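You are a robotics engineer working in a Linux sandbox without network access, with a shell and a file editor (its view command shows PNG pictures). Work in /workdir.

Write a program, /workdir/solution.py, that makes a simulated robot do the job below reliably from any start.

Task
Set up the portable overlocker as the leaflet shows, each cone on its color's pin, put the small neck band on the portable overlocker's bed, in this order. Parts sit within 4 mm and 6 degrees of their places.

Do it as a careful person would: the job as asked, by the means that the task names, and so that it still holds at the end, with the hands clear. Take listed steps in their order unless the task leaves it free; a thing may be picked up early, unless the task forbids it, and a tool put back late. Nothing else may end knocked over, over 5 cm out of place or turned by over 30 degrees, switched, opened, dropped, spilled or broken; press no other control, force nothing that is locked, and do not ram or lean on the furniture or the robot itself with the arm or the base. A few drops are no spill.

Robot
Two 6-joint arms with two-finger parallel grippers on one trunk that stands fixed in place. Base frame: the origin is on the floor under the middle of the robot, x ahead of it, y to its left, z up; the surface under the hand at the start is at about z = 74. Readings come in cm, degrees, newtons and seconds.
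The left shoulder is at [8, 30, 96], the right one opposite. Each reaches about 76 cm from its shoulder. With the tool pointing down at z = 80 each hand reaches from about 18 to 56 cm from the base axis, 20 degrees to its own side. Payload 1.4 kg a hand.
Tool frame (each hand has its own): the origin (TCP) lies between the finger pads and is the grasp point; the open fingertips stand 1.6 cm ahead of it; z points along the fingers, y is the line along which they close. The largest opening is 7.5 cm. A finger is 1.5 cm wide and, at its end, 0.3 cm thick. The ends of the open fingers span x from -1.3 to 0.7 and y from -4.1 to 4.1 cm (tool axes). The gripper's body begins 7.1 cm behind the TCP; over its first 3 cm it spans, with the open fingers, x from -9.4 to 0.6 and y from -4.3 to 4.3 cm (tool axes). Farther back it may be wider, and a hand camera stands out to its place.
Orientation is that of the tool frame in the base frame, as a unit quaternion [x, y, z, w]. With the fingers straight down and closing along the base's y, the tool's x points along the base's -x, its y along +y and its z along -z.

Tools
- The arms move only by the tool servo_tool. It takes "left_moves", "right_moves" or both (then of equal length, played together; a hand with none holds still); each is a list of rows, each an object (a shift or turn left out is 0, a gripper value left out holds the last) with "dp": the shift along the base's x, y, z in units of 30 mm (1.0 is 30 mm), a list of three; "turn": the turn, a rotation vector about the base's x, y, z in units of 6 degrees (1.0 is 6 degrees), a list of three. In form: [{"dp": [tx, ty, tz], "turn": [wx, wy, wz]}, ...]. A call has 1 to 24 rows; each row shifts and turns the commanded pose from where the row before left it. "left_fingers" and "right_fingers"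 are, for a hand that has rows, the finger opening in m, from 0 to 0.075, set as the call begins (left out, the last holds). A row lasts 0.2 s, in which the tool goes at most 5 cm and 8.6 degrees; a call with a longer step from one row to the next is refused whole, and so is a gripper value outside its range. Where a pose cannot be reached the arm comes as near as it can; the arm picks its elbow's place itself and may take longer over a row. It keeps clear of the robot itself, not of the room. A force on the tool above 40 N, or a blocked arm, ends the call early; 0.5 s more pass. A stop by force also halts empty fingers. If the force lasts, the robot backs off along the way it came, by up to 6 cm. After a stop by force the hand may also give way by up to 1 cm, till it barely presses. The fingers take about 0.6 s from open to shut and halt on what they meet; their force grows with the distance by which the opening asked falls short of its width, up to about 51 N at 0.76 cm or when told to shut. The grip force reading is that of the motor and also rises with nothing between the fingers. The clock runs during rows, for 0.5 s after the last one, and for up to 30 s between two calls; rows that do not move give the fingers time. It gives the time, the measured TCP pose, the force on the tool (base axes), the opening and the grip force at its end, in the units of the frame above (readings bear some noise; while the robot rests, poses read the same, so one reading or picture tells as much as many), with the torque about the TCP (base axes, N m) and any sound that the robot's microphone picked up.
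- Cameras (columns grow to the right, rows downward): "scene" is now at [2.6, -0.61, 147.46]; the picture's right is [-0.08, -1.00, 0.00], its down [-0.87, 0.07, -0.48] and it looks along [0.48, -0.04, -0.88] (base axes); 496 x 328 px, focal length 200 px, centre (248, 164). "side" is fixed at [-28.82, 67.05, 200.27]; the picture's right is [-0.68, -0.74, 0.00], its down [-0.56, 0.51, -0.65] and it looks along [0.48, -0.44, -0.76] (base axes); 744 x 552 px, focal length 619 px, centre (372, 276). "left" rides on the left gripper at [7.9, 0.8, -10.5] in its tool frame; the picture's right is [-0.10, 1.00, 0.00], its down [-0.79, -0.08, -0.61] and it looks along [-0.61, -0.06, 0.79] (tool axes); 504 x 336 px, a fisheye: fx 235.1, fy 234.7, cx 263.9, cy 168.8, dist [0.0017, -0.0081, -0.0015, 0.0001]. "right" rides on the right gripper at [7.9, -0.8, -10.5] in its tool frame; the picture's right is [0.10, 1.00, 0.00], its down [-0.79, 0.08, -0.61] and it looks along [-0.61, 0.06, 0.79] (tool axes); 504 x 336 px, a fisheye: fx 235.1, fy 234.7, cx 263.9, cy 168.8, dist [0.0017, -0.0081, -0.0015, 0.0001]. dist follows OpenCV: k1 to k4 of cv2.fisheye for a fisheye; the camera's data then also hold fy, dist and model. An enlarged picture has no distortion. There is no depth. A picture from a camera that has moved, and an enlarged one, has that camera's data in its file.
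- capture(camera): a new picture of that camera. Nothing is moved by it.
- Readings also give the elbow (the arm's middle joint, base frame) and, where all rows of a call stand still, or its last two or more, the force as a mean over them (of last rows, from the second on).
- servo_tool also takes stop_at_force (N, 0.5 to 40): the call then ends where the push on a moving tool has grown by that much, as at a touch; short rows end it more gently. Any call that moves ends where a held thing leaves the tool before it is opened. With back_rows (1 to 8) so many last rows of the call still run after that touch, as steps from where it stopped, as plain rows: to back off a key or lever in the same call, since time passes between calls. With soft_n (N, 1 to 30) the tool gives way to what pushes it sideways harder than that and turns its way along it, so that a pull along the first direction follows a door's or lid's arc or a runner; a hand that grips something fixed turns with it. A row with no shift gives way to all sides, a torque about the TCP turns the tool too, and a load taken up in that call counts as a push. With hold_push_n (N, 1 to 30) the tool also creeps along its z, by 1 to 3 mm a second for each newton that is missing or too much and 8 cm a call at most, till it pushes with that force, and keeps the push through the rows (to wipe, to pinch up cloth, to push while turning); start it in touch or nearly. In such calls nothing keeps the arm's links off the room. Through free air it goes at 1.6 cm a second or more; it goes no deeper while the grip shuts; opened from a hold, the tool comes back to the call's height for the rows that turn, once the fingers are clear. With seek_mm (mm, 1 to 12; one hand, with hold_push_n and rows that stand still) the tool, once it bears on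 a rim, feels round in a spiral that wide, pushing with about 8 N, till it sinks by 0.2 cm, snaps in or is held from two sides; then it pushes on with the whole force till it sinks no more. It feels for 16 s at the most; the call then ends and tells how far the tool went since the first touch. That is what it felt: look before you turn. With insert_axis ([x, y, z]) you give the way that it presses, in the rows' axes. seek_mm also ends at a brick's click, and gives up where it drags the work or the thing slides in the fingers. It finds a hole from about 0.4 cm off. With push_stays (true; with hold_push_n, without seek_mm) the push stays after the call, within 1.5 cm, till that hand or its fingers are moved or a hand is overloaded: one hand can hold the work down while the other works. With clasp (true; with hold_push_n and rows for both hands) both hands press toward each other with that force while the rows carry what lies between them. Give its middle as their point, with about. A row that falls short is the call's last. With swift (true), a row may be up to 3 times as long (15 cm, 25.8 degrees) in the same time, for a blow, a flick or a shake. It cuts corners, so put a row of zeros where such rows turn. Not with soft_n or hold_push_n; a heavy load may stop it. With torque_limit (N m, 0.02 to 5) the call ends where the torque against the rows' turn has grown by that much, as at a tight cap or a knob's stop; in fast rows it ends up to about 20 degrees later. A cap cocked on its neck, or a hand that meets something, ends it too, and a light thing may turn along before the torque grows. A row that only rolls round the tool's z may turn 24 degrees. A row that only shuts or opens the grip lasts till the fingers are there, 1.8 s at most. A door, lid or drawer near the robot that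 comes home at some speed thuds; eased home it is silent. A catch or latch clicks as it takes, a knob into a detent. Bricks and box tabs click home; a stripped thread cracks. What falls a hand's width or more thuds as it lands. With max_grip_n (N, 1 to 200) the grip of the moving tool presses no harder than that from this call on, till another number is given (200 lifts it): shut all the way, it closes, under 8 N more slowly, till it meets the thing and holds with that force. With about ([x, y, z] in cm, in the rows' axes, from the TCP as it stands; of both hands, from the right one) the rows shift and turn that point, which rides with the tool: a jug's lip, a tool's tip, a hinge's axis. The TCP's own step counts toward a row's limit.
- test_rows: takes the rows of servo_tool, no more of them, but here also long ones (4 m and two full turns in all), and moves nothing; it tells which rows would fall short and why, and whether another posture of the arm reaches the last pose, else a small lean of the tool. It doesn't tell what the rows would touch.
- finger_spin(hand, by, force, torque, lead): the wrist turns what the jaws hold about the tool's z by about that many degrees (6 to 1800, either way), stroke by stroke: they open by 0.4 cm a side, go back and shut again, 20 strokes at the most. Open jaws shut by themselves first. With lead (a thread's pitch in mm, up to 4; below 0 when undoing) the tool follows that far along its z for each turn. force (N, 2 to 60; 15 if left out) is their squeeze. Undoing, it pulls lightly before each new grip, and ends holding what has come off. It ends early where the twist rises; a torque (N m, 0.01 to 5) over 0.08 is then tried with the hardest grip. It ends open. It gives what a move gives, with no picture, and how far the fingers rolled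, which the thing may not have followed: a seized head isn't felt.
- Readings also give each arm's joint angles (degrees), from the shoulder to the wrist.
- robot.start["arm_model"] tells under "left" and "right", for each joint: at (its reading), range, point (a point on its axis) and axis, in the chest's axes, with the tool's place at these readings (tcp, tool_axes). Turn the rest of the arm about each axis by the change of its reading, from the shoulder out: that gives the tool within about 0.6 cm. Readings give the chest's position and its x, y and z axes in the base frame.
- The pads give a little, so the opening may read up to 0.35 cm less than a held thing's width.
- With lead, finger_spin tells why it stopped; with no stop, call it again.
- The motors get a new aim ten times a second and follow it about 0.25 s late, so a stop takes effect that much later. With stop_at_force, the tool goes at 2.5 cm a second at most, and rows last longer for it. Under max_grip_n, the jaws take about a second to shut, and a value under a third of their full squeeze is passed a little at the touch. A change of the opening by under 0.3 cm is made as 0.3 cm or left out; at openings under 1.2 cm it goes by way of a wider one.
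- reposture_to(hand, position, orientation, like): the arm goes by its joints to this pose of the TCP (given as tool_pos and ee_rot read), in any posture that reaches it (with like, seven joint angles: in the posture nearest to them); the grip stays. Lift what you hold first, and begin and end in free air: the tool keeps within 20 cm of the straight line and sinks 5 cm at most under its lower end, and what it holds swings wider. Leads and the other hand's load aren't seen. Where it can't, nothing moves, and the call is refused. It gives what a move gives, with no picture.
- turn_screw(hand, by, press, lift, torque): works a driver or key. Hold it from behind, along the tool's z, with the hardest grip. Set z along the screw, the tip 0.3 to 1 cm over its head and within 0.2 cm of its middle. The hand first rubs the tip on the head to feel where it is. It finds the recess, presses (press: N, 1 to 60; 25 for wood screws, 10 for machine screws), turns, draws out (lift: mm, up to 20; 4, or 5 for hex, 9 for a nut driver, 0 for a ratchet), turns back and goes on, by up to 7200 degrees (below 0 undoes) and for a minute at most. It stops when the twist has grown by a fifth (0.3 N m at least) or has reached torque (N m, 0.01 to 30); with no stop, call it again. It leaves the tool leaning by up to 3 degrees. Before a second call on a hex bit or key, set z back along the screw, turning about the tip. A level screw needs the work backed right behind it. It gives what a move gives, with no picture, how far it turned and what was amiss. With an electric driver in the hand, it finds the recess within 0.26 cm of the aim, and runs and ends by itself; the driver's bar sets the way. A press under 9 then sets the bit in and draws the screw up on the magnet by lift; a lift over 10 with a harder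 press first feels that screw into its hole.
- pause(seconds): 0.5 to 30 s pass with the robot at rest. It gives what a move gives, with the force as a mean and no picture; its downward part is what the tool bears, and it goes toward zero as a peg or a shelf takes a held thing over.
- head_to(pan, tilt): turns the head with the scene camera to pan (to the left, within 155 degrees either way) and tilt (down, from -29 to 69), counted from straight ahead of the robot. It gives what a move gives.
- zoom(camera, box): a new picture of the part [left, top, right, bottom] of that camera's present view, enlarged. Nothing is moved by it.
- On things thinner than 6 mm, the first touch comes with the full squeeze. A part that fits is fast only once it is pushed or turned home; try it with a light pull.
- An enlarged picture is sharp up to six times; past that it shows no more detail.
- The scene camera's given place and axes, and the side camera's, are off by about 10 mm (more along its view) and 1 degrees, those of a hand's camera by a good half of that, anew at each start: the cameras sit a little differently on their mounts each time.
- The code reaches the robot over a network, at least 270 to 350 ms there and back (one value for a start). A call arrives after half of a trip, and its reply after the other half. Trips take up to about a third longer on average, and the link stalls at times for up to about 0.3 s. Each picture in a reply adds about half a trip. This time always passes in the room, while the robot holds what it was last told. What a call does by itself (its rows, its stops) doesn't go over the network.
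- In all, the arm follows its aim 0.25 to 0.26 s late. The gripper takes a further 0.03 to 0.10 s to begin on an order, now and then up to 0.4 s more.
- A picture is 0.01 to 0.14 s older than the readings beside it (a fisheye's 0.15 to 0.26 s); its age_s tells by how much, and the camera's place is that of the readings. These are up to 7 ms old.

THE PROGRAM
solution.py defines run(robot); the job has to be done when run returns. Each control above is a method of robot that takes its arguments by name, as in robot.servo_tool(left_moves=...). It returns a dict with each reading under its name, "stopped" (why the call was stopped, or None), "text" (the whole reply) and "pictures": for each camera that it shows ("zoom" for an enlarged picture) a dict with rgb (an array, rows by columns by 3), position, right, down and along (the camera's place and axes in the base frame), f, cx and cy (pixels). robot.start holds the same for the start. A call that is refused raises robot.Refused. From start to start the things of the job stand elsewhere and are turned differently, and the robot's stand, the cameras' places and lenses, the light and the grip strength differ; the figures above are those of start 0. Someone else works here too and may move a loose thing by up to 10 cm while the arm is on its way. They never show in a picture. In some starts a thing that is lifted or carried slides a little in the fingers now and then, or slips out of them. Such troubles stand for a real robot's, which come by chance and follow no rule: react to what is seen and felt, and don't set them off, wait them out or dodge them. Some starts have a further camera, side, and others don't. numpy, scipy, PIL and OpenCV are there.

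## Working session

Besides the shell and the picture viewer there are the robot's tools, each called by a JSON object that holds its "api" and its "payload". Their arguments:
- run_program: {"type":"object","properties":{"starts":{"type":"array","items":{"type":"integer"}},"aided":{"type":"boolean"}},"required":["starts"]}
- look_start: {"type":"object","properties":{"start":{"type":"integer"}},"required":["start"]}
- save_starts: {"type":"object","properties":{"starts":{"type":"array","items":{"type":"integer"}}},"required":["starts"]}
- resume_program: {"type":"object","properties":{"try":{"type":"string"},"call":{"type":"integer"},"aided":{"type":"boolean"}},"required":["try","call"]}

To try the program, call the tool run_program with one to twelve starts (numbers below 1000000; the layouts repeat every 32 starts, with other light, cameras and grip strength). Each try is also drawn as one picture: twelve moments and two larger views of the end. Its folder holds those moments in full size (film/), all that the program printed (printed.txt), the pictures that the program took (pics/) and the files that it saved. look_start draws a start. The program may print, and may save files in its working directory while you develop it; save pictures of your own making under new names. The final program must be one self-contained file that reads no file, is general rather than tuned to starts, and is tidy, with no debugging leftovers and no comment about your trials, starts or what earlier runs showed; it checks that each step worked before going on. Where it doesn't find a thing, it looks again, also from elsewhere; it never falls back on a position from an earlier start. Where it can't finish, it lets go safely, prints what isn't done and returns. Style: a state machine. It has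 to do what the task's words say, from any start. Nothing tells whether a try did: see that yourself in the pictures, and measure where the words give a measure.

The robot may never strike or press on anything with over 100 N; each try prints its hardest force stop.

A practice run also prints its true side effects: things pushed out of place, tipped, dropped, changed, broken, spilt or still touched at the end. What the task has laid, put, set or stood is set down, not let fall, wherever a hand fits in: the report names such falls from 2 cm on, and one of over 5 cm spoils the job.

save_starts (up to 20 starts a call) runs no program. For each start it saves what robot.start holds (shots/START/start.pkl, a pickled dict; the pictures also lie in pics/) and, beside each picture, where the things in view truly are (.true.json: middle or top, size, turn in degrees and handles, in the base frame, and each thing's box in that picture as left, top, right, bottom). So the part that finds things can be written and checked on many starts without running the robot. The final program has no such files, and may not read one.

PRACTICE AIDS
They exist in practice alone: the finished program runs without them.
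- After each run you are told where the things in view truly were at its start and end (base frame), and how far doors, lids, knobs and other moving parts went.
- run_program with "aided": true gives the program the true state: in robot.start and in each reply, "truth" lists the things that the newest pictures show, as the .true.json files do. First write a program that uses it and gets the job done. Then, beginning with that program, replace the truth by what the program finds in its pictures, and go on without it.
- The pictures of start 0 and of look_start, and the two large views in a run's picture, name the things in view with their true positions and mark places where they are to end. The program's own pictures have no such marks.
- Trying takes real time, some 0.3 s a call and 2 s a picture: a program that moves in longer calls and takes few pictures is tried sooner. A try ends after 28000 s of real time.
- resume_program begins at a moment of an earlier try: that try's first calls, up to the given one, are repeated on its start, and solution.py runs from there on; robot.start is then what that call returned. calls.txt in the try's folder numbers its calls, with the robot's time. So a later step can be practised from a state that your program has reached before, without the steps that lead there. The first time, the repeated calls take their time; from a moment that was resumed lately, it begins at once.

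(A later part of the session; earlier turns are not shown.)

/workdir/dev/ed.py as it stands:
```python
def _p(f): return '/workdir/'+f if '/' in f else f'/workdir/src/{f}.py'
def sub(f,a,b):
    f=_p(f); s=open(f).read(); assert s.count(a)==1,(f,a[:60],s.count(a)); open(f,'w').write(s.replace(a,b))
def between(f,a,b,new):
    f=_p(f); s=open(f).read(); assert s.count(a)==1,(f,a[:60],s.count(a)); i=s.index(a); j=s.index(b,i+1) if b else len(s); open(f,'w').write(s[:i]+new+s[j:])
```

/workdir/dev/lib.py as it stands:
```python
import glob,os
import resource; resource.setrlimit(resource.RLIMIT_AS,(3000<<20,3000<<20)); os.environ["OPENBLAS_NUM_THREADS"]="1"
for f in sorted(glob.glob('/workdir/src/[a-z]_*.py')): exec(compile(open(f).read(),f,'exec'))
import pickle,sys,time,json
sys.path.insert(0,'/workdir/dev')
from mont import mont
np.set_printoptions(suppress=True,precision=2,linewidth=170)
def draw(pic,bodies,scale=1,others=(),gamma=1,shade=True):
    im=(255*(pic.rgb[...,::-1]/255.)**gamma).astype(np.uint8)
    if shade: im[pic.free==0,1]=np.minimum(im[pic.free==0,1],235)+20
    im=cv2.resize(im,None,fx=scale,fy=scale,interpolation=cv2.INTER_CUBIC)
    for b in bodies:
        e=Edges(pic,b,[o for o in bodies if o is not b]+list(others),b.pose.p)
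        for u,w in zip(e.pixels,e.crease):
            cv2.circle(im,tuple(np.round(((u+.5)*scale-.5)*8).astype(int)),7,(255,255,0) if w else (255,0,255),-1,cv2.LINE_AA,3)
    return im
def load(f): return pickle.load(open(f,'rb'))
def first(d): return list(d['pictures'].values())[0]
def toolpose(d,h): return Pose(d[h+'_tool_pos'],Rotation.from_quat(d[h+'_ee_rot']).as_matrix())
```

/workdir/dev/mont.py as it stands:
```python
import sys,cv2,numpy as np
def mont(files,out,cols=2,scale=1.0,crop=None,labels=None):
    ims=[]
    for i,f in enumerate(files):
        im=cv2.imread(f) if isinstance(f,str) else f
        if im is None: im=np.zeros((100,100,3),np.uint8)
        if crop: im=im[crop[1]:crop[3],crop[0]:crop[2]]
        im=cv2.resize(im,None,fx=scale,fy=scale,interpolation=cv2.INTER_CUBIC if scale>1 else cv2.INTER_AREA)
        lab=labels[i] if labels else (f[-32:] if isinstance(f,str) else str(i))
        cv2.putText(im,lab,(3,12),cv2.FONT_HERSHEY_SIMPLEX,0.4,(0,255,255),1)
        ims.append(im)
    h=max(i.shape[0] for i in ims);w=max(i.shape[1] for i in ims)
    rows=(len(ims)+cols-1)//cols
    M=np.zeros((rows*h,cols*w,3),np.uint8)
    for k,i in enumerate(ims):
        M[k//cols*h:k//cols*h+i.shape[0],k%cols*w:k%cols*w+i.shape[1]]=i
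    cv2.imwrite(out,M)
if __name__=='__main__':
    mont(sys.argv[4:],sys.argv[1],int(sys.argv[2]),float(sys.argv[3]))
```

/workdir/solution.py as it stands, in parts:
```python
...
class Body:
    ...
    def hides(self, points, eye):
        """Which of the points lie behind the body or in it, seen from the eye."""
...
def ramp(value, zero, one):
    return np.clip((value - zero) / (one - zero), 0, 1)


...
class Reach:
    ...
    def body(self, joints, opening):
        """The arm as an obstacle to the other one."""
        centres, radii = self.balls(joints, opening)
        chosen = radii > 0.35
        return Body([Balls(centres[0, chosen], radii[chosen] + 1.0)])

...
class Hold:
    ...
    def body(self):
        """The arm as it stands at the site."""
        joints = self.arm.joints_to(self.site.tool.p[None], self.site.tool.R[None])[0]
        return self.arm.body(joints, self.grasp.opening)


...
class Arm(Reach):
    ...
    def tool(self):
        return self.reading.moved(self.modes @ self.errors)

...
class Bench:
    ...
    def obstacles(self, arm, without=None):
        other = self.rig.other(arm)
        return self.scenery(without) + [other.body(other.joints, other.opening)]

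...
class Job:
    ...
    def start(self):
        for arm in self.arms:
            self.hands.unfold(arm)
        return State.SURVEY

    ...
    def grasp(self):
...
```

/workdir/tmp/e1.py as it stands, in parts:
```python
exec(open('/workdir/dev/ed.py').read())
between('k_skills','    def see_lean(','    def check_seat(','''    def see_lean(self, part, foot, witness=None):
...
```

View /workdir/tmp/bands.png

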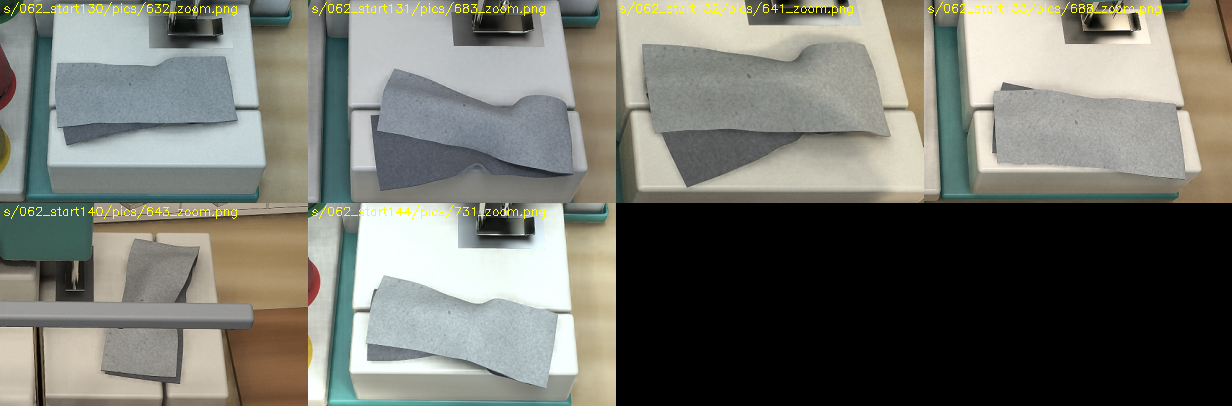

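```bash
cd /workdir; dev/lg 062_start131 | awk -F'[[|]' '$2>=340 && $2<=420' | cut -c1-170; echo; dev/lg 062_start133 | awk -F'[[|]' '($2>=274 && $2<=296) || ($2>=335 && $2<=356)' | cut -c1-170
```

```text
[341|620|458] survey M [47.16 7.54 74. ] -0.4 lost [] heaps 3
[341|620|458] == PLAN green cone 0.4 left w4.5 [63.8 16.97 74.18] 0.2(t38 h-6) 0.2(t40 h-20) final 
[344|632|462] refit green cone q0.72 at [16.46 9.75 -0.01] t3.8 y-5.0 d0.30/2.0 err [-0.26 0.04 0.03] T 0 yaw 161.0
[349|638|465] refit green cone q0.28 at [16.49 9.75 0.04] t3.6 y-5.0 d0.05/0.3 err [-0.26 0.05 0.08] T 0 yaw 161.0
[349|638|465] !! SETBACK the green cone is not where it was
[349|638|465] == RECOVER green cone
[358|645|472] survey M [47.16 7.54 74. ] -0.4 lost [] heaps 3
[358|645|473] == PLAN green cone 0.8 left w4.5 [63.95 16.94 74.33] 0.3(t50 h-0) 0.2(t50 h-20) final 
[363|660|479] refit green cone q0.40 at [16.65 9.77 0.07] t0.4 y-0.0 d0.36/0.1 err [-0.41 0.08 0.12] T 0 yaw 161.0
[363|660|479] !! SETBACK the green cone is not where it was
[363|660|479] == RECOVER green cone
[371|666|486] survey M [47.16 7.54 74. ] -0.4 lost [] heaps 3
[371|666|487] == PLAN green cone 1.0 left w4.5 [63.96 16.94 74.33] 0.2(t40 h-10) 0.2(t40 h-20) final 
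[374|678|491] refit green cone q0.62 at [16.44 9.77 -0. ] t4.2 y0.0 d0.50/3.9 err [-0.25 0.04 0.03] T 0 yaw 161.0
[376|682|493] refit green cone q0.43 at [16.44 9.78 -0.01] t4.1 y0.0 d0.01/0.1 err [-0.25 0.06 0.03] T 0 yaw 161.0
[378|687|495] grip 4.51 of 4.5
[382|691|498] refit green cone q0.32 at [15.91 9.9 2.34] t5.3 y0.0 d0.07/0.4 err [-0.27 0.13 0.06] T 1 yaw 161.0
[382|691|498] !! SETBACK the green cone is not in the hand as it was
[382|691|498] == RECOVER green cone
[384|694|501] refit green cone q0.34 at [15.93 9.9 2.41] t5.6 y0.0 d0.03/0.3 err [-0.33 0.11 0.03] T 1 yaw 161.0
[384|694|501] !! SETBACK the green cone is not in the hand as it was
[384|694|501] == RECOVER green cone
[385|697|502] == PUT_AWAY green cone
[392|719|518] lower F3 from [-0.05 0.13 2.01] h 0.00 [1.25 0.61] [3. -0. 2.]
[395|727|522] == RECOVER green cone
[402|727|528] survey M [47.16 7.54 74. ] -0.4 lost [] heaps 3
[402|727|530] == PLAN green cone 1.1 left w4.5 [35.54 38.93 74.21] 0.2(t29 h19) 0.2(t30 h-20) final 
[405|741|534] refit green cone q0.89 at [-11.73 31.81 -0.02] t0.9 y-0.0 d0.57/0.7 err [-0.05 0.13 0.03] T 0 yaw -169.0
[407|745|537] refit green cone q0.77 at [-11.68 31.8 0.03] t0.7 y-0.0 d0.08/0.2 err [-0.01 0.11 0.08] T 0 yaw -169.0
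[409|750|539] grip 4.51 of 4.5
[411|752|541] refit green cone q0.77 at [-11.83 31.76 2.82] t0.9 y-0.1 d0.07/0.1 err [-0.04 0.17 0.07] T 0 yaw -169.0
[414|759|546] refit green cone q0.68 at [5.47 -0.08 12.93] t0.3 y-40.0 d0.07/0.3 err [0.05 0.02 -0.02] T 1 yaw 151.0
[417|762|549] refit green cone q0.69 at [5.12 0.15 12.07] t0.1 y-40.0 d0.09/0.1 err [0.03 0.04 0.02] T 1 yaw 151.0
[420|770|553] lower F3 from [-0.09 0.11 7.31] h 3.72 [-0.01 0.17] [0. -0. 1.]

[275|483|349] survey M [39.04 -0.55 74. ] 0.1 lost [] heaps 3
[275|483|351] == PLAN holder 0.4 right w3.3 [23.62 17.92 74.45] 0.2(t10 h70) 0.2(t10 h60) final 
[281|501|358] learn right q0.00 n5 
[281|501|358] refit holder q0.87 at [-15.5 18.48 0.77] t0.7 y-0.0 d0.34/0.5 err [0.01 0.1 -0.03] T 0 yaw 91.0
[284|506|360] !! SETBACK the hand did not get to the holder
[284|506|360] == RECOVER holder
[294|515|372] survey M [39.04 -0.55 74. ] 0.1 lost [] heaps 3
[294|515|374] == PLAN holder 0.5 left w3.3 [23.5 17.9 74.77] 0.2(t1 h-130) 0.2(t0 h0) final 
[338|599|432] refit blue cone q0.93 at [-0.38 9.78 0.79] t0.6 y0.0 d0.37/0.5 err [-0.04 -0.08 0.04] T 0 yaw 91.0
[344|606|437] refit blue cone q0.74 at [-0.36 9.82 0.8 ] t0.3 y0.0 d0.05/0.3 err [-0.03 -0.06 0.05] T 0 yaw 91.0
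[347|613|439] grip 4.42 of 4.5
[351|617|443] refit blue cone q0.70 at [-0.49 9.73 3.34] t0.6 y0.2 d0.04/1.2 err [-0.05 -0.08 -0.01] T 1 yaw 91.0
[351|617|443] !! SETBACK out of reach of the right arm
[351|617|443] == RECOVER blue cone
[353|619|445] refit blue cone q0.69 at [-0.52 9.7 3.57] t0.7 y0.3 d0.06/0.2 err [-0.09 -0.12 0.02] T 1 yaw 91.0
[353|619|448] == PLAN blue cone 1.5 right w4.5 [38.5 9.16 77.57] None 0.2(t19 h-60) via [33.22 -64.6 74.01] 0/0 
[356|660|497] bring aside [-0.15 0.02 0.2 ] 24s
```

```bash
cd /workdir; python dev/mont.py tmp/m.png 2 0.62 runs/062_start131/o0344_cone0.jpg runs/062_start131/o0349_cone0.jpg runs/062_start131/o0363_cone0.jpg runs/062_start131/o0382_cone0.jpg; cat src/c_vision.py
```

```text
# --------------------------------------------------------------------------- pictures

CONE_COLOURS = ('blue', 'green', 'red', 'yellow')
COLOUR_NAMES = CONE_COLOURS + ('teal', 'white', 'grey', 'pale', 'dark', 'metal', 'lit')
HUES = {  # hue, its half range and the least saturation
    'blue': (218, 18, 0.36), 'green': (137, 20, 0.28), 'red': (356, 12, 0.36), 'yellow': (50, 11, 0.52),
    'teal': (178, 19, 0.22), 'wood': (37, 18, 0.15)}


def ramp(value, zero, one):
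    return np.clip((value - zero) / (one - zero), 0, 1)


CLIPPED = 248


def white_in(rgb):
    """The colour of well-lit white in a picture that shows some."""
    pixels = np.asarray(rgb)[::2, ::2].reshape(-1, 3) + 1.0
    least = pixels.min(1)
    low, high = np.percentile(least, [95, 99])
    white = np.median(pixels[(least >= low) & (least <= high)], 0)
    for _ in range(3):
        shade = pixels / white
        plain = pixels[(np.ptp(shade, axis=1) < 0.13 * shade.max(1)) & (shade.min(1) > 0.6) & (pixels.max(1) < CLIPPED)]
        if len(plain) > 100:
            cast = np.median(plain / plain.mean(1, keepdims=True), 0)
            white = cast * white.min() / cast.min()
    return white


def round_kernel(radius):
    return cv2.getStructuringElement(cv2.MORPH_ELLIPSE, (2 * radius + 1,) * 2)


class Picture:
    """A camera picture with its place in the room and its white-balanced colour classes."""

    def __init__(self, data, white=None):
        self.rgb = np.asarray(data['rgb'])
        self.f = np.array([data['f'], data.get('fy', data['f'])], float)
        self.c = np.array([data['cx'], data['cy']], float) - 0.5
        self.dist = data.get('dist')
        u, _, v = np.linalg.svd(np.array([data['right'], data['down'], data['along']], float).T)
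        self.given = self.pose = Pose(data['position'], u @ v)
        self.image = cv2.GaussianBlur(self.rgb.astype(np.float32), (0, 0), 0.6)
        self.free = np.ones(self.rgb.shape[:2], np.uint8)
        self.free[:2], self.free[-2:], self.free[:, :2], self.free[:, -2:] = 0, 0, 0, 0
        if self.dist is not None:
            rows, columns = np.indices(self.free.shape)
            self.free[np.hypot(columns - self.c[0], rows - self.c[1]) > 1.06 * self.f[0]] = 0
        self.white = np.asarray(white_in(self.rgb) if white is None else white, np.float32)
        self.hue, self.saturation, self.value = cv2.split(cv2.cvtColor((self.image + 2) / self.white, cv2.COLOR_RGB2HSV))
        self.blockers, self.classes = [], {}

    def colour(self, name, blur=0.0):
        """How much each pixel looks like the colour, from 0 to 1."""
        if (name, blur) not in self.classes:
            if blur:
                share = cv2.GaussianBlur(self.colour(name), (0, 0), blur)
            elif name in HUES:
                hue, spread, least = HUES[name]
                share = (ramp(np.abs(wrap(self.hue - hue)), spread + 4, spread - 4)
                         * ramp(self.saturation, least - 0.07, least + 0.07) * ramp(self.value, 0.1, 0.2))
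            elif name == 'white':
                share = ramp(self.saturation, 0.32, 0.2) * ramp(self.value, 0.34, 0.58) * (1 - self.colour('wood'))
            elif name == 'grey':
                cold = ramp(np.abs(wrap(self.hue - 215)), 70, 40)
                bright = ramp(self.value - 0.2 * cold * ramp(self.saturation, 0.02, 0.08), 0.75, 0.9)
                share = (ramp(self.saturation - 0.1 * cold, 0.28, 0.16) * ramp(self.value, 0.08, 0.22)
                         * (1 - 0.6 * bright) * (1 - self.colour('wood')))
            elif name == 'pale':
                share = np.maximum(self.colour('white'), 0.35 * self.colour('grey'))
            elif name == 'dark':
                share = ramp(self.value, 0.5, 0.28) * ramp(self.saturation * self.value, 0.2, 0.1)
            elif name == 'lit':
                share = ramp(self.value / cv2.GaussianBlur(self.value, (0, 0), 3), 0.98, 1.07)
            else:
                share = np.full_like(self.hue, 0.5)
            self.classes[name, blur] = share.astype(np.float32)
        return self.classes[name, blur]

    def bend(self, angle):
        k, square = self.dist, angle * angle
        return 1 + square * (k[0] + square * (k[1] + square * (k[2] + square * k[3])))

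    def project(self, points):
        local = self.pose.local(points)
        if self.dist is None:
            return local[..., :2] / np.maximum(local[..., 2:], 0.05) * self.f + self.c
        radius = np.maximum(np.hypot(local[..., 0], local[..., 1]), 1e-9)
        angle = np.minimum(np.arctan2(radius, local[..., 2]), 1.6)
        return local[..., :2] * (angle * self.bend(angle) / radius)[..., None] * self.f + self.c

    def rays(self, pixels):
        flat = (np.asarray(pixels, float) - self.c) / self.f
        if self.dist is None:
            return unit(np.concatenate([flat, np.ones_like(flat[..., :1])], -1)) @ self.pose.R.T
        angle = radius = np.maximum(np.linalg.norm(flat, axis=-1, keepdims=True), 1e-9)
        for _ in range(4):
            angle = radius / self.bend(angle)
        return np.concatenate([flat / radius * np.sin(angle), np.cos(angle)], -1) @ self.pose.R.T

    def on_level(self, pixels, z):
        """Where the pixels' rays meet the level plane at height z."""
        rays = self.rays(pixels)
        return self.pose.p + rays * ((z - self.pose.p[2]) / np.minimum(rays[..., 2:], -1e-3))

    @staticmethod
    def sample(image, pixels):
        pixels = np.clip(pixels, -9, 9999).astype(np.float32)
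        flat = pixels.reshape(-1, 1, 2) if pixels.ndim != 3 else pixels
        return cv2.remap(image, flat, None, cv2.INTER_LINEAR).reshape(pixels.shape[:-1] + image.shape[2:])

    def shows(self, pixels):
        return self.sample(self.free, pixels) > 0 if len(pixels) else np.zeros(0, bool)

    def silhouette(self, body, margin=0):
        """A mask of the pixels that the body covers."""
        mask = np.zeros_like(self.free)
        for piece in (piece for shape in body.solids for piece in shape.pieces):
            points = body.pose(piece)
            points = points[self.pose.local(points)[:, 2] > 0.5]
            if len(points) > 2:
                hull = cv2.convexHull((8 * np.clip(self.project(points), -4000, 4000)).round().astype(np.int32))
                cv2.fillConvexPoly(mask, hull, 1, shift=3)
        return cv2.dilate(mask, round_kernel(margin)) > 0


# --------------------------------------------------------------------------- fitting models to pictures

class Edges:
    """The outline samples of a body that a picture should show."""

    def __init__(self, picture, body, others, pivot):
        eye = picture.pose.p
        rows, colours = body.outline(eye)
        keep = np.flatnonzero(rows[:, 9])
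        pixels = picture.project(rows[keep, :3])
        lengths = np.linalg.norm(picture.project(rows[keep, :3] + rows[keep, 3:6]) - pixels, axis=1) * picture.shows(pixels)
        keep = keep[np.diff(np.cumsum(np.r_[0.5, np.minimum(lengths / SAMPLE_SPACING, 1)]).astype(int)) > 0]
        for blocker in [body, *others, *picture.blockers]:
            if len(keep):
                keep = keep[~blocker.hides(rows[keep, :3] + 0.04 * rows[keep, 6:9], eye)]
        self.picture, self.index, self.colours = picture, keep, colours[keep]
        self.points, self.weights, self.crease = rows[keep, :3], np.abs(rows[keep, 9]), rows[keep, 9] < 0
        self.pixels, self.threads = picture.project(self.points), self.colours < len(CONE_COLOURS)
        slopes = np.stack([picture.project(self.points + 0.01 * a) - self.pixels for a in np.eye(3)], -1) / 0.01
        along = unit(np.einsum('nij,nj->ni', slopes, rows[keep, 3:6]))
        across = along[:, ::-1] * [1, -1]
        self.normals = across * np.where(np.einsum('ni,nij,nj->n', across, slopes, rows[keep, 6:9]) < 0, -1, 1)[:, None]
        turns = np.radians(np.cross((self.points - pivot)[:, None], slopes))
        self.motion = np.concatenate([slopes, turns], -1)
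        self.motion_across = np.einsum('ni,nij->nj', self.normals, self.motion)

    def __len__(self):
        return len(self.index)

    def shares(self, pixels, blur=0.0, chosen=None):
        """How much each sample's pixels look like the colour that should lie within it."""
        colours = self.colours if chosen is None else self.colours[chosen]
        result = np.zeros(pixels.shape[:2], np.float32)
        for k in np.unique(colours):
            result[colours == k] = Picture.sample(self.picture.colour(COLOUR_NAMES[k], blur), pixels[colours == k])
        return result

    def contrast(self, twists, width):
        """For each twist of the body: how well its colour lies within the outline and not outside."""
        chosen = np.flatnonzero(~self.crease)
        chosen = chosen[::len(chosen) // 350 + 1]
        if not len(chosen):
            return np.zeros(len(twists))
        pixels = self.pixels[chosen, None] + (self.motion[chosen] @ twists.T).transpose(0, 2, 1)
        step, blur = width * self.normals[chosen, None], round(0.6 * width)
        difference = self.shares(pixels - step, blur, chosen) - self.shares(pixels + step, blur, chosen)
        return self.weights[chosen] @ (difference * self.picture.shows(pixels)) * len(self) / len(chosen)

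    def profiles(self, reach):
        """Offsets across the outline within reach pixels; for each sample the slope there, and how clear an edge lies there."""
        offsets = np.arange(-reach - 2.5, reach + 2.6, 0.5)
        pixels = self.pixels[:, None] + offsets[None, :, None] * self.normals[:, None]
        along = (self.normals[:, ::-1] * [1, -1])[:, None]
        profile = sum(Picture.sample(self.picture.image, pixels + k * along) for k in (-0.8, 0, 0.8)) / 3
        light = 0.3 * self.picture.white.mean() + 0.7 * profile.mean(2).max(1, keepdims=True)
        slope = np.linalg.norm(profile[:, 6:-4] - profile[:, 4:-6], axis=2) / light
        share = self.shares(pixels)
        within = np.maximum(share, self.shares(pixels - SHEEN * self.normals[:, None]) * self.threads[:, None])[:, 1:-9]
        fitting = (0.12 + 0.88 * within) * (1 - 0.7 * share[:, 9:-1] * within)
        fitting[self.crease] = 0.6
        peaks = (slope > np.roll(slope, 1, axis=1)) & (slope >= np.roll(slope, -1, axis=1))
        clear = peaks * ramp(slope, 0.015, 0.13) * fitting
        clear[:, [0, -1]] = 0
        return offsets[5:-5], slope, clear

    def measure(self, reach):
        """Each sample's offset to the best edge within reach pixels, and how clear that edge is."""
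        offsets, slope, clear = self.profiles(reach)
        rows, best = np.arange(len(self)), (clear * np.exp(-0.7 * (offsets / reach) ** 2)).argmax(1)
        a, b, c = (slope[rows, best + k - len(offsets) * (k > 0)] for k in (-1, 0, 1))
        return offsets[best] + np.clip(0.25 * (a - c) / np.minimum(a - 2 * b + c, -1e-9), -0.3, 0.3), clear[rows, best]

    def support(self, twists, width):
        """For each twist of the body: how much of its outline meets an edge within width pixels."""
        shifts = self.motion_across @ twists.T
        offsets, _, clear = self.profiles(min(int(np.abs(shifts).max()) + 3, 90))
        near = cv2.dilate(ramp(clear, 0.05, 0.3), np.ones((1, 2 * round(2 * width) + 1)))
        near = cv2.GaussianBlur(near - near.mean(1, keepdims=True), (0, 1), width)
        places = np.clip(np.rint(2 * (shifts - offsets[0])), 0, len(offsets) - 1).astype(int)
        return self.weights @ np.take_along_axis(near, places, 1)


class Fit:
    """A body's fitted pose, the information that the pictures gave on it, and how much outline agreed."""

    def __init__(self, pose, information, agreed, expected, surprise):
        self.pose, self.information, self.agreed = pose, information, agreed
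        self.quality = agreed / max(expected, 1.0)
        self.merit = self.quality - 0.004 * surprise


def spread(shift, turn):
    """Covariance of a twist from its standard deviations (one number or three each)."""
    return np.diag(np.r_[np.broadcast_to(shift, 3), np.broadcast_to(turn, 3)] ** 2)


def turned(covariance, R):
    """A twist covariance that is given in the axes R, in outer axes."""
    both = np.kron(np.eye(2), R)
    return both @ covariance @ both.T


def search_pose(body, pictures, covariance, others, pivot):
    """Annealed random search for the twist under which the body's colours fill its outline."""
    generator, root = np.random.default_rng(0), np.linalg.cholesky(covariance)
    best, pose = np.zeros(6), body.pose
    for scale in (1.4, 0.8, 0.45, 0.25, 0.14, 0.08):
        here = pivot + (root @ best)[:3]
        views = [v for v in (Edges(p, body.at(pose), others, here) for p in pictures) if len(v)]
        if not views:
            break
        steps = np.vstack([np.zeros(6), scale * generator.standard_normal((700, 6))])
        blurs = [scale * np.median(np.linalg.norm(v.motion_across @ root, axis=1)) for v in views]
        scores = sum(v.contrast(steps @ root.T, np.clip(0.45 * b, 1.5, 7)) for v, b in zip(views, blurs))
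        scores = scores - 0.004 * sum(v.weights.sum() for v in views) * ((best + steps) ** 2).sum(1)
        best = best + steps[np.argsort(-scores)[:4]].mean(0)
        pose = body.pose.moved(root @ best, pivot)
        if max(blurs) < 1.5:
            break
    return pose


def scanned_poses(body, pictures, covariance, others, pivot):
    """A few poses in which the outline meets many edges."""
    generator, root = np.random.default_rng(0), np.linalg.cholesky(covariance)
    views = [v for v in (Edges(p, body, others, pivot) for p in pictures) if len(v)]
    steps = 1.3 * generator.standard_normal((6000, 6))
    for width, scale in ((3, 0.25), (1.5, 0.1), (1, 0)):
        scores = sum(v.support(steps @ root.T, width) for v in views) - 0.5 * (steps ** 2).sum(1)
        marks = np.vstack([v.motion_across[::7] for v in views]) @ root @ steps.T if views else steps.T
        best = []
        for _ in range(8 if scale else 3):
            best.append(steps[scores.argmax()])
            scores[np.abs(marks - marks[:, scores.argmax(), None]).max(0) < 3 * width + 3] = -np.inf
        steps = np.repeat(best, 500 if scale else 1, 0)
        steps = steps + scale * generator.standard_normal(steps.shape)
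    return [body.pose.moved(root @ step, pivot) for step in steps]


def refined(body, pose, pictures, covariance, others, pivot):
    """The fit to the nearest edges, starting from this pose."""
    anchor, prior = body.pose.local(pivot), np.linalg.inv(covariance)
    for reach in (6, 4, 3, 2):
        here = pose(anchor)
        views = [v for v in (Edges(p, body.at(pose), others, here) for p in pictures) if len(v)]
        if not views:
            return Fit(body.pose, np.zeros((6, 6)), 0.0, 0.0, 0.0)
        motion, weights = np.vstack([v.motion_across for v in views]), np.concatenate([v.weights for v in views])
        reach = min(reach, 2 + round(2 * np.sqrt(np.percentile((motion @ covariance * motion).sum(1), 80))))
        offsets, clear = (np.concatenate(x) for x in zip(*(v.measure(reach) for v in views)))
        away = np.r_[here - pivot, spin_of(pose.R @ body.pose.R.T)]
        step = np.zeros(6)
        for tolerance in np.linspace(0.6, 0.3, 4) * reach:
            trust = weights * clear / (1 + ((offsets - motion @ step) / tolerance) ** 2) ** 2
            information = (motion.T * trust) @ motion / EDGE_NOISE ** 2
            step = np.linalg.solve(information + prior, (motion.T * trust) @ offsets / EDGE_NOISE ** 2 - prior @ away)
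        pose = pose.moved(step, here)
    agreed = weights @ ((np.abs(offsets - motion @ step) < 1.3) * ramp(clear, 0.1, 0.3))
    return Fit(pose, information, agreed, weights.sum(), (away + step) @ prior @ (away + step))


def fit_pose(body, pictures, covariance, others=(), pivot=None, search=True, thorough=False):
    """Fits the body's outline to the pictures; its present pose and the covariance are the prior.

    The search goes by colours. It goes on by edges alone for bare metal, and if thorough wherever the fit is not clear.
    """
    task = pictures, covariance, others, body.pose.p if pivot is None else pivot

    def best_of(poses):
        return max((refined(body, pose, *task) for pose in poses), key=lambda fit: fit.merit)

    fit, bare = best_of([body.pose, search_pose(body, *task)] if search else [body.pose]), body.shapes[0].colour == 'metal'
    if search and bare or thorough and fit.quality < CLEAR_FIT:
        rival = best_of(scanned_poses(body, *task))
        if rival.merit > fit.merit + (0 if bare else 0.05):
            return rival
    return fit


CLEAR_FIT = 0.78  # the share of the outline that leaves no doubt
SAMPLE_SPACING = 3.0  # pixels
SHEEN = 4.0  # pixels; so far from a cone's edge the thread's gloss may hide its colour
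EDGE_NOISE = 1.0  # pixels; more than one sample's scatter, since neighbours err together
```

View /workdir/tmp/m.png

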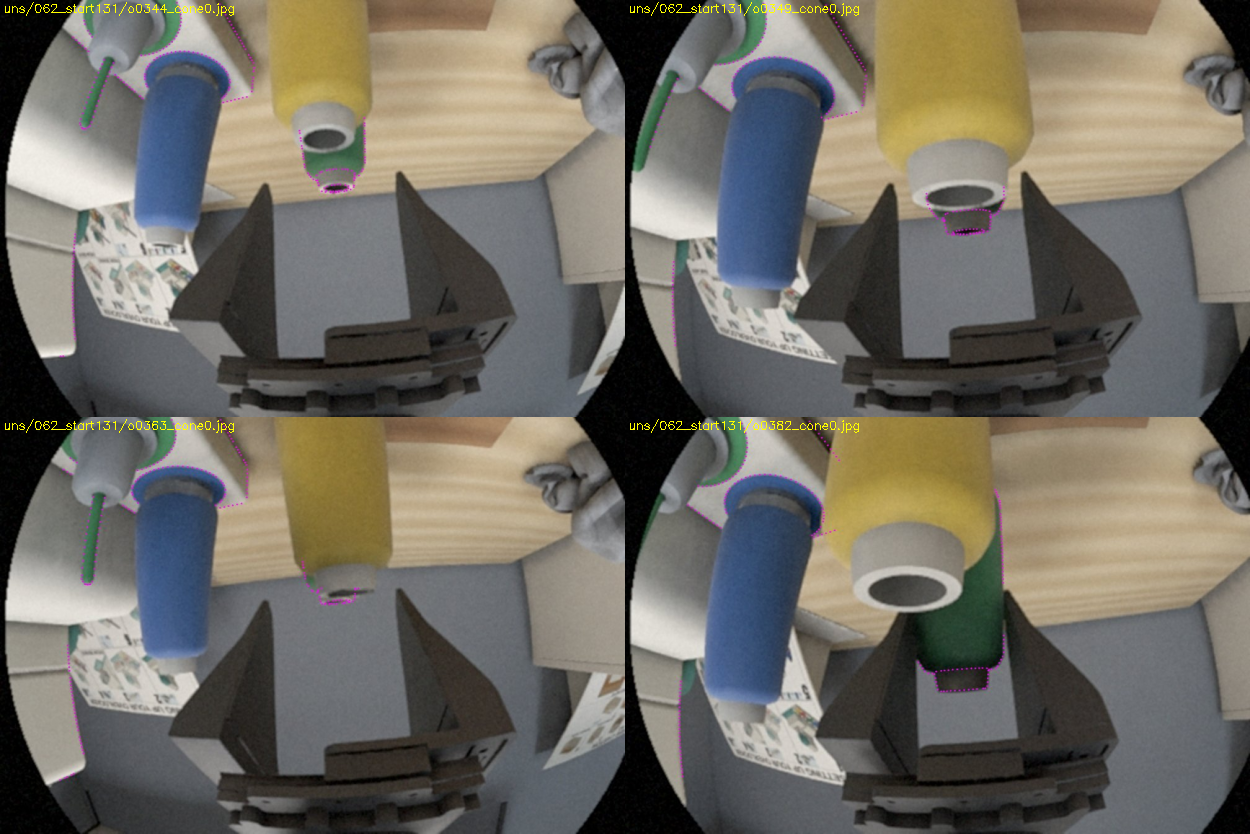

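```bash
cd /workdir; sed -n 1,235p src/g_plan.py; grep -n "def hides" -A16 src/b_shapes.py | tail -22
```

```text
# --------------------------------------------------------------------------- planning

FAR = 3.0  # clearance beyond this counts for nothing


class Reach:
    """One arm's geometry: its true tool pose is its reading plus error modes whose sizes are learnt on the way."""

    def __init__(self, side):
        self.side, self.disfavour = side, 0.0  # the extra cost of an arm that has had setbacks with the present part
        count = Posture(side, np.zeros(6)).error_modes().shape[-1]
        self.errors, self.doubt = np.r_[USUAL_SAG, np.zeros(count - 2)], np.eye(count)

    def true_poses(self, posture):
        twists = posture.error_modes() @ self.errors
        return posture.p + twists[:, :3], spins(twists[:, 3:]) @ posture.R

    def joints_to(self, p, R):
        """The joint readings at which the tool truly has these poses, and their room to their limits."""
        joints, room = joints_for(self.side, p, R)
        for _ in range(2):
            twists = Posture(self.side, joints).error_modes() @ self.errors
            joints, room = joints_for(self.side, p - twists[:, :3], spins(-twists[:, 3:]) @ R)
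        return joints, room

    def balls(self, joints, opening, load=None):
        """Centres and radii of the links, the hand and the points of its load, for each row of joints."""
        posture = Posture(self.side, joints)
        p, R = self.true_poses(posture)
        hand = hand_balls(self.side, round(opening, 1))
        if load is not None:
            hand = np.vstack([hand, np.c_[load, np.zeros(len(load))]])
        centres = p[:, None] + hand[:, :3] @ R.transpose(0, 2, 1)
        return np.concatenate([posture.link_balls(), centres], 1), np.r_[LINK_RADII, hand[:, 3]]

    def body(self, joints, opening):
        """The arm as an obstacle to the other one."""
        centres, radii = self.balls(joints, opening)
        chosen = radii > 0.35
        return Body([Balls(centres[0, chosen], radii[chosen] + 1.0)])

    def clearance(self, joints, opening, obstacles, load=None, part=None):
        """The least gap to the obstacles and the arm's own foot; a part may lie closer, between the fingers."""
        centres, radii = self.balls(joints, opening, load)
        posture = Posture(self.side, joints)
        points, sizes = centres.reshape(-1, 3), np.tile(radii, len(centres))
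        distances = sizes + FAR
        for body in obstacles:
            body.limit(points, distances)
        if part is not None:
            own = sizes + FAR
            part.limit(points, own)
            distances = np.minimum(distances, own + np.where(sizes < 0.7, 0.5, 0))
        gaps = (distances - sizes).reshape(len(centres), -1).min(1)
        foot = np.tile(arm_base(self.side), (len(centres), 1, 1))
        own = np.concatenate([foot, foot - 7 * Z, centres[:, :3]], 1)
        hand = np.arange(len(radii)) >= len(LINK_RADII) - 4
        apart = np.linalg.norm(centres[:, hand, None] - own[:, None], axis=-1) - radii[hand, None] - 6.0
        radius = ((posture.wrist - arm_base(self.side)) * posture.outward).sum(1)
        return np.min([gaps, apart.min((1, 2)), radius - 9], axis=0)


class Site:
    """A tool pose at a part, with the way by which the open hand comes or leaves."""

    def __init__(self, tool, way, cost):
        self.tool, self.way, self.cost = tool, way, cost


APPROACH = 7.0


def best_site(reach, kind, grasp, pose, rise, obstacles, leaving):
    """The best way to have the grasp on a part at this pose, such that it can rise by so much in the hand."""
    frames = pose.R @ kind.symmetries
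    p, R = pose.p + frames @ grasp.pose.p, frames @ grasp.pose.R
    if joints_for(reach.side, p, R)[1].max() < -8:
        return None
    joints, room = reach.joints_to(p, R)
    raised, raised_room = reach.joints_to(p + rise * Z, R)
    room = np.minimum(room, raised_room)
    keep = np.flatnonzero(room > 1)
    if not len(keep):
        return None
    part, swept = kind.body.at(pose), [Body(grasp.shuns, pose)] if leaving and grasp.shuns else []
    gap = reach.clearance(joints[keep], grasp.opening, obstacles, part=part)
    keep, gap = keep[gap > 0.1], gap[gap > 0.1]
    if not len(keep):
        return None
    p, R, joints, raised, room = p[keep], R[keep], joints[keep], raised[keep], room[keep]
    for share in (0.3, 0.65, 1.0):
        gap = np.minimum(gap, reach.clearance(joints + share * (raised - joints), grasp.width, obstacles) - 0.2 * share)
    best = None
    for way in (-R[:, :, 2], unit(Z - R[:, :, 2]), np.tile(Z, (len(p), 1))):
        away, away_room = reach.joints_to(p + APPROACH * way, R)
        least = gap
        for share in (0.15, 0.35, 0.65, 1.0):
            along = reach.joints_to(p + share * APPROACH * way, R)[0]
            least = np.minimum(least, reach.clearance(along, grasp.opening, obstacles + swept, part=part) - 0.3 * share)
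        slack = np.minimum(room, away_room)
        cost = (3 * ramp(least, 1.3, 0.1) ** 2 + 0.3 * ramp(least, FAR, 0) + 2 * ramp(slack, 14, 1) ** 2
                + 0.6 * (joints[:, 4] / 80) ** 2 + 0.3 * (joints[:, 5] / 110) ** 2)
        cost[(least < 0.1) | (slack < 1)] = np.inf
        k = cost.argmin()
        if cost[k] < (best.cost if best else np.inf):
            best = Site(Pose(p[k], R[k]), APPROACH * way[k], cost[k])
    return best


class Hold:
    """An arm's grasp on a part at one site; without a site the part is in the hand already."""

    def __init__(self, arm, grasp, site, cost):
        self.arm, self.grasp, self.site, self.cost = arm, grasp, site, cost

    def body(self):
        """The arm as it stands at the site."""
        joints = self.arm.joints_to(self.site.tool.p[None], self.site.tool.R[None])[0]
        return self.arm.body(joints, self.grasp.opening)


class Leg:
    """What is done in one grasp: the part is taken by the pick and brought to the target, at the place.

    The target is its seat, a spot on the table, or a pose in the air where the taker takes it over.
    """

    def __init__(self, pick, target, place, cost, final=False, taker=None):
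        self.arm, self.grasp, self.pick = pick.arm, pick.grasp, pick.site
        self.target, self.place, self.cost, self.final, self.taker = target, place, cost, final, taker


class Planner:
    """Plans how a part gets from where it is to its seat, over which it needs room to rise."""

    def __init__(self, arms, kind, start, goal, rise, obstacles, held=None):
        self.arms, self.kind, self.obstacles, self.held = arms, kind, obstacles, held
        self.start, self.goal, self.rise = start, goal, rise
        self.options = [(arm, grasp) for grasp in sorted(kind.grasps, key=lambda g: g.cost) for arm in arms]
        self.pick, self.place = lru_cache(None)(self.pick), lru_cache(None)(self.place)

    def hold(self, arm, grasp, pose, rise, cost, others=()):
        site = best_site(arm, self.kind, grasp, pose, rise, [*self.obstacles, *others], pose is self.goal)
        return site and Hold(arm, grasp, site, cost + site.cost)

    def pick(self, arm, grasp):
        return self.held or self.hold(arm, grasp, self.start, self.kind.lift, grasp.cost + arm.disfavour)

    def place(self, arm, grasp):
        return (grasp.tips or self.goal.tilt < 10) and self.hold(arm, grasp, self.goal, self.rise, grasp.sway)

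    def direct(self):
        best = None
        for arm, grasp in [(self.held.arm, self.held.grasp)] if self.held else self.options:
            bound = best.cost if best else np.inf
            pick = grasp.cost + grasp.sway < bound and self.pick(arm, grasp)
            place = pick and pick.cost + grasp.sway < bound and self.place(arm, grasp)
            if place and pick.cost + place.cost < bound:
                best = Leg(pick, self.goal, place.site, pick.cost + place.cost, final=True)
        return best

    def few(self, thorough, find, extra):
        """The cheapest few holds of each arm at each width, with grasps that differ."""
        chosen, (count, apart) = [], (20, 8) if thorough else (5, 17)
        for hold in sorted(filter(None, (find(*option) for option in self.options)), key=lambda h: h.cost + extra(h)):
            own = [h.grasp.pose for h in chosen if h.arm is hold.arm and h.grasp.width == hold.grasp.width]
            if len(own) < count and all(norm(hold.grasp.pose.twist_to(pose) * [6, 6, 6, 1, 1, 1]) > apart for pose in own):
                chosen.append(Hold(hold.arm, hold.grasp, hold.site, hold.cost + extra(hold)))
        return chosen

    def cheapest(self, holds, pose, rise, bound, others=()):
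        """The best of these holds that also serves at the pose, and how it does, if cheaper than bound."""
        best = None
        for hold in holds:
            there = hold.cost < bound and self.hold(hold.arm, hold.grasp, pose, rise, hold.cost, others)
            if there and there.cost < bound:
                best, bound = (hold, there), there.cost
        return best or (None, None)

    def detour(self, stops, aloft, thorough, bound):
        """The first leg of the best plan with a change of grasp at one of the stops, if cheaper than bound.

        A thorough search tries more holds, and in the air lets the taker choose first.
        """
        picks = [self.held] if self.held else self.few(thorough, self.pick, lambda hold: 0)
        places = self.few(thorough, self.place, lambda hold: hold.grasp.cost)
        best, rise = None, 0.0 if aloft else self.kind.lift
        for stop, taker in product(stops, self.arms):
            takes = [hold for hold in places if hold.arm is taker]
            gives = [hold for hold in picks if not (aloft and hold.arm is taker)]
            if not takes or not gives:
                continue
            first = thorough and aloft and self.cheapest(takes, stop, rise, bound)[1]
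            pick, down = self.cheapest(gives, stop, rise, bound - takes[0].cost, [first.body()] if first else [])
            up = down and self.cheapest(takes, self.kind.settled(stop), rise, bound - down.cost,
                                        [down.body()] if aloft else [])[1]
            if up and aloft:
                down = self.hold(pick.arm, pick.grasp, stop, rise, pick.cost, [up.body()])
            if up and down and down.cost + up.cost < bound:
                bound = down.cost + up.cost
                best = Leg(pick, stop, down.site, bound + DETOUR_COST, taker=up if aloft else None)
        return best

    def plan(self, table_stops, air_stops):
        best = self.direct()
        for thorough, (stops, aloft) in product((False, True), ((table_stops, False), (air_stops, True))):
            if not best or not thorough and best.cost > 3.5 + 4 * (not best.final):
                best = self.detour(stops, aloft, thorough, best.cost - DETOUR_COST if best else np.inf) or best
        return best


DETOUR_COST = 1.0
JOINT_TRAVEL = np.array([0.7, 0.7, 0.6, 0.4, 0.3, 0.2])  # roughly the hand's way in cm per degree
PATH_MARGIN = 2.0
OVER_TABLE = 27.0  # from this x on, a load is carried well inside the table's front edge


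def travel(a, b):
    return np.linalg.norm((a - b) * JOINT_TRAVEL, axis=-1)


class Course:
    """The search for joint waypoints from start to goal that keep clear of the obstacles and tip the hand little."""

    def __init__(self, reach, start, goal, opening, obstacles, load):
        self.side, self.ends, self.margin = reach.side, np.array([start, goal]), PATH_MARGIN
        self.clearance = lambda joints: reach.clearance(joints, opening, obstacles, load)
        ends = Posture(self.side, self.ends)
        self.end_gaps, self.end_ups = self.clearance(self.ends), ends.R[:, 2]
        self.brink = -np.inf if load is None else min(ends.p[:, 0].min() - 2, OVER_TABLE)
        self.tipping = angle_between(*self.end_ups) + (110 if load is None else 60)

    def strays(self, joints):
236:    def hides(self, points, eye):
237-        """Which of the points lie behind the body or in it, seen from the eye."""
238-        points, eye = self.pose.local(points), self.pose.local(eye)
239-        lengths = np.linalg.norm(eye - points, axis=1)
240-        rays = (eye - points) / lengths[:, None]
241-        inverse = 1 / np.where(np.abs(rays) < 1e-9, 1e-9, rays)
242-        hidden = np.zeros(len(points), bool)
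243-        for shape in self.solids:
244-            a, b = (shape.low - points) * inverse, (shape.high - points) * inverse
245-            enter, leave = np.maximum(np.minimum(a, b).max(1), 0), np.minimum(np.maximum(a, b).min(1), lengths)
246-            test = np.flatnonzero((enter < leave) & ~hidden)
247-            if len(test):
248-                hidden[test] = shape.crossed(points[test], rays[test], enter[test], leave[test])
249-        return hidden
250-
251-    def outline(self, eye):
252-        """Outline rows in the outer frame, with tangents a step long, and the colour within each."""
```

```bash
cd /workdir; cat > /tmp/e.py <<'E'
exec(open('/workdir/dev/ed.py').read())
sub('g_plan','''        return self.held or self.hold(arm, grasp, self.start, self.kind.lift, grasp.cost + arm.disfavour)
''','''        """The hold at the start; it costs more where other things hide the part from the hand's camera."""
        hold = self.held or self.hold(arm, grasp, self.start, self.kind.lift, grasp.cost + arm.disfavour)
        if hold and hold.site:
            points, eye = self.start(self.kind.skin[:30]), hold.site.tool(arm.mount.p) + 0.38 * hold.site.way
            hidden = np.any([body.hides(points, eye) for body in self.obstacles[1:]], axis=0)
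            hold.cost += 2.5 * ramp(hidden.mean(), 0.45, 0.9)
        return hold
''')
E
python /tmp/e.py; cat > tmp/t6.py <<'E'
import sys,pickle,io,types,time
import numpy as np
src=open('/workdir/solution.py').read()
E
cat dev/replay.py | head -40; ls runs/062_start131/snap3*
```

```text
exec(open('/workdir/dev/lib.py').read())
class Mouth(Patch): pass
class U(pickle.Unpickler):
    def find_class(self,m,n): return globals()[n] if n in globals() and not m.startswith(('numpy','scipy','builtins','copyreg')) else super().find_class(m,n)
class Run:
    def __init__(s,d):
        s.d=glob.glob(f'/workdir/runs/{d}*')[0]; s.fits=U(open(s.d+'/fits.pkl','rb')).load(); s.files={}
        for f in glob.glob(s.d+'/pics/*.png'):
            if 'side' not in f: s.files[int(cv2.imread(f).sum())]=f
    def pics(s,r):
        out=[]
        for key,pose,white,bl in r['pics']:
            f=s.files[key]; d=json.load(open(f[:-3]+'json')); d['rgb']=cv2.imread(f)[...,::-1].copy()
            p=Picture(d,white); p.pose=pose; p.blockers=bl; out.append(p)
        return out
    def at(s,call): return [r for r in s.fits if r['call']==call]
def is_machine(r): return len(r['body'].shapes)>20
def show(pics,body,others,out,reach=4,half=60,scale=6):
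    ims=[]
    for p in pics:
        e=Edges(p,body,others,body.pose.p); off,cl=e.measure(reach)
        im=cv2.resize((255*(p.rgb[...,::-1]/255.)**.7).astype(np.uint8),None,fx=scale,fy=scale,interpolation=cv2.INTER_CUBIC)
        T=lambda u:tuple(np.round((u+.5)*scale-.5).astype(int))
        for u,n,o,c in zip(e.pixels,e.normals,off,cl):
            cv2.circle(im,T(u),1,(255,0,255),-1); cv2.line(im,T(u),T(u+o*n),(0,255,0) if c>.3 else (0,200,255) if c>.1 else (0,0,255),1); cv2.circle(im,T(u+o*n),2,(0,255,0) if c>.3 else (0,200,255) if c>.1 else (0,0,255),-1)
        c=(e.pixels.min(0)+e.pixels.max(0))/2; h=max(half,int(np.ptp(e.pixels,axis=0).max()/2+8))
        x,y=(c*scale).astype(int); im=cv2.copyMakeBorder(im,*[h*scale]*4,0)[y:y+2*h*scale,x:x+2*h*scale]
        ims.append(cv2.resize(im,(600,600),interpolation=cv2.INTER_AREA))
    return ims
runs/062_start131/snap306.pkl
runs/062_start131/snap341.pkl
runs/062_start131/snap358.pkl
runs/062_start131/snap371.pkl
```

```bash
cd /workdir; cat dev/off.py; cat dev/lib.py | head -20
```

```text
# offline: restore a snapshot as a Job without robot
exec(open('/workdir/dev/lib.py').read())
import io
def restore(run,call=None):
    d=glob.glob(f'/workdir/runs/{run}')[0]; st=load('/workdir/shots/0/start.pkl')
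    class Fake:
        start=st
        class Refused(Exception): pass
    job=Job(Fake); kinds=[s.kind for s in job.steps]
    class U(pickle.Unpickler):
        def persistent_load(s,k): return Fake if k=='robot' else kinds[k]
        def find_class(s,m,n): return globals()[n] if n in globals() and not m.startswith(('numpy','scipy','builtins','copyreg')) else super().find_class(m,n)
    job.__dict__.update(U(open(f'{d}/snap{call}.pkl','rb')).load())
    for s in job.steps:
        s.__dict__.setdefault('corner',None)
        if not hasattr(s,'rise'): s.rise=s.mouth-s.drop+1.8
    for a in job.arms: a.__dict__.setdefault('disfavour',0.)
    return job
def snaps(run): return sorted(int(f.split('snap')[-1][:-4]) for f in glob.glob(f'/workdir/runs/{run}/snap*'))
def dsc(s): return s and f'{s.cost:.1f}(t{angle_between(s.tool.R[:,2],-Z):.0f} h{heading(s.tool.R[:,2]):.0f})'
def course(job,arm,a,b,opening,part=None,grip=None):
    t=time.time(); c=Course(arm,a,b,opening,job.hands.obstacles(arm,part),part and grip(part.kind.skin)); p=c.find(job.hands.generator,2.)
    if p is None: return f'NONE {time.time()-t:.1f}s gaps {c.end_gaps}'
    p=np.array(p); fine=np.vstack([np.linspace(u,v,10) for u,v in zip(p,p[1:])]); P=Posture(arm.side,fine)
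    return f'{len(p)}pt {travel(p[1:],p[:-1]).sum():.0f}/{travel(a,b):.0f} x{P.p[:,0].min():.0f} z{P.p[:,2].max():.0f} {time.time()-t:.1f}s'
def rehearse(job):
    t=time.time()
    try: job.plan()
    except Setback as e: return f'{e} {time.time()-t:.0f}s'
    l,part,arm=job.leg,job.part,job.leg.arm
    s=f"{job.step.name[-7:]} {l.cost:.1f} {arm.name[0]} w{l.grasp.width} {dsc(l.pick)} {dsc(l.place)} {'' if l.final else 'air' if l.taker else 'table'} {time.time()-t:.0f}s"
    if l.pick:
        grip=l.pick.tool.inv()@part.pose; rise=job.step.rise if l.final else 0 if l.taker else part.kind.lift
        s+=' | '+course(job,arm,arm.joints,arm.posture_for(l.pick.tool.shifted(l.pick.way)),l.grasp.opening)
        s+=' | '+course(job,arm,arm.posture_for(l.pick.tool.shifted(part.kind.lift*Z)),arm.posture_for(l.place.tool.shifted(rise*Z)),l.grasp.width,part,grip)
    return s
if __name__=='__main__' and len(sys.argv)>1:
    for a in sys.argv[1:]:
        run,calls=(a.split('@')+[''])[:2]
        for c in map(int,calls.split(',')) if calls else snaps(run): print(run[9:],c,rehearse(restore(run,c)),flush=True)
import glob,os
import resource; resource.setrlimit(resource.RLIMIT_AS,(3000<<20,3000<<20)); os.environ["OPENBLAS_NUM_THREADS"]="1"
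for f in sorted(glob.glob('/workdir/src/[a-z]_*.py')): exec(compile(open(f).read(),f,'exec'))
import pickle,sys,time,json
sys.path.insert(0,'/workdir/dev')
from mont import mont
np.set_printoptions(suppress=True,precision=2,linewidth=170)
def draw(pic,bodies,scale=1,others=(),gamma=1,shade=True):
    im=(255*(pic.rgb[...,::-1]/255.)**gamma).astype(np.uint8)
    if shade: im[pic.free==0,1]=np.minimum(im[pic.free==0,1],235)+20
    im=cv2.resize(im,None,fx=scale,fy=scale,interpolation=cv2.INTER_CUBIC)
    for b in bodies:
        e=Edges(pic,b,[o for o in bodies if o is not b]+list(others),b.pose.p)
        for u,w in zip(e.pixels,e.crease):
            cv2.circle(im,tuple(np.round(((u+.5)*scale-.5)*8).astype(int)),7,(255,255,0) if w else (255,0,255),-1,cv2.LINE_AA,3)
    return im
def load(f): return pickle.load(open(f,'rb'))
def first(d): return list(d['pictures'].values())[0]
def toolpose(d,h): return Pose(d[h+'_tool_pos'],Rotation.from_quat(d[h+'_ee_rot']).as_matrix())
```

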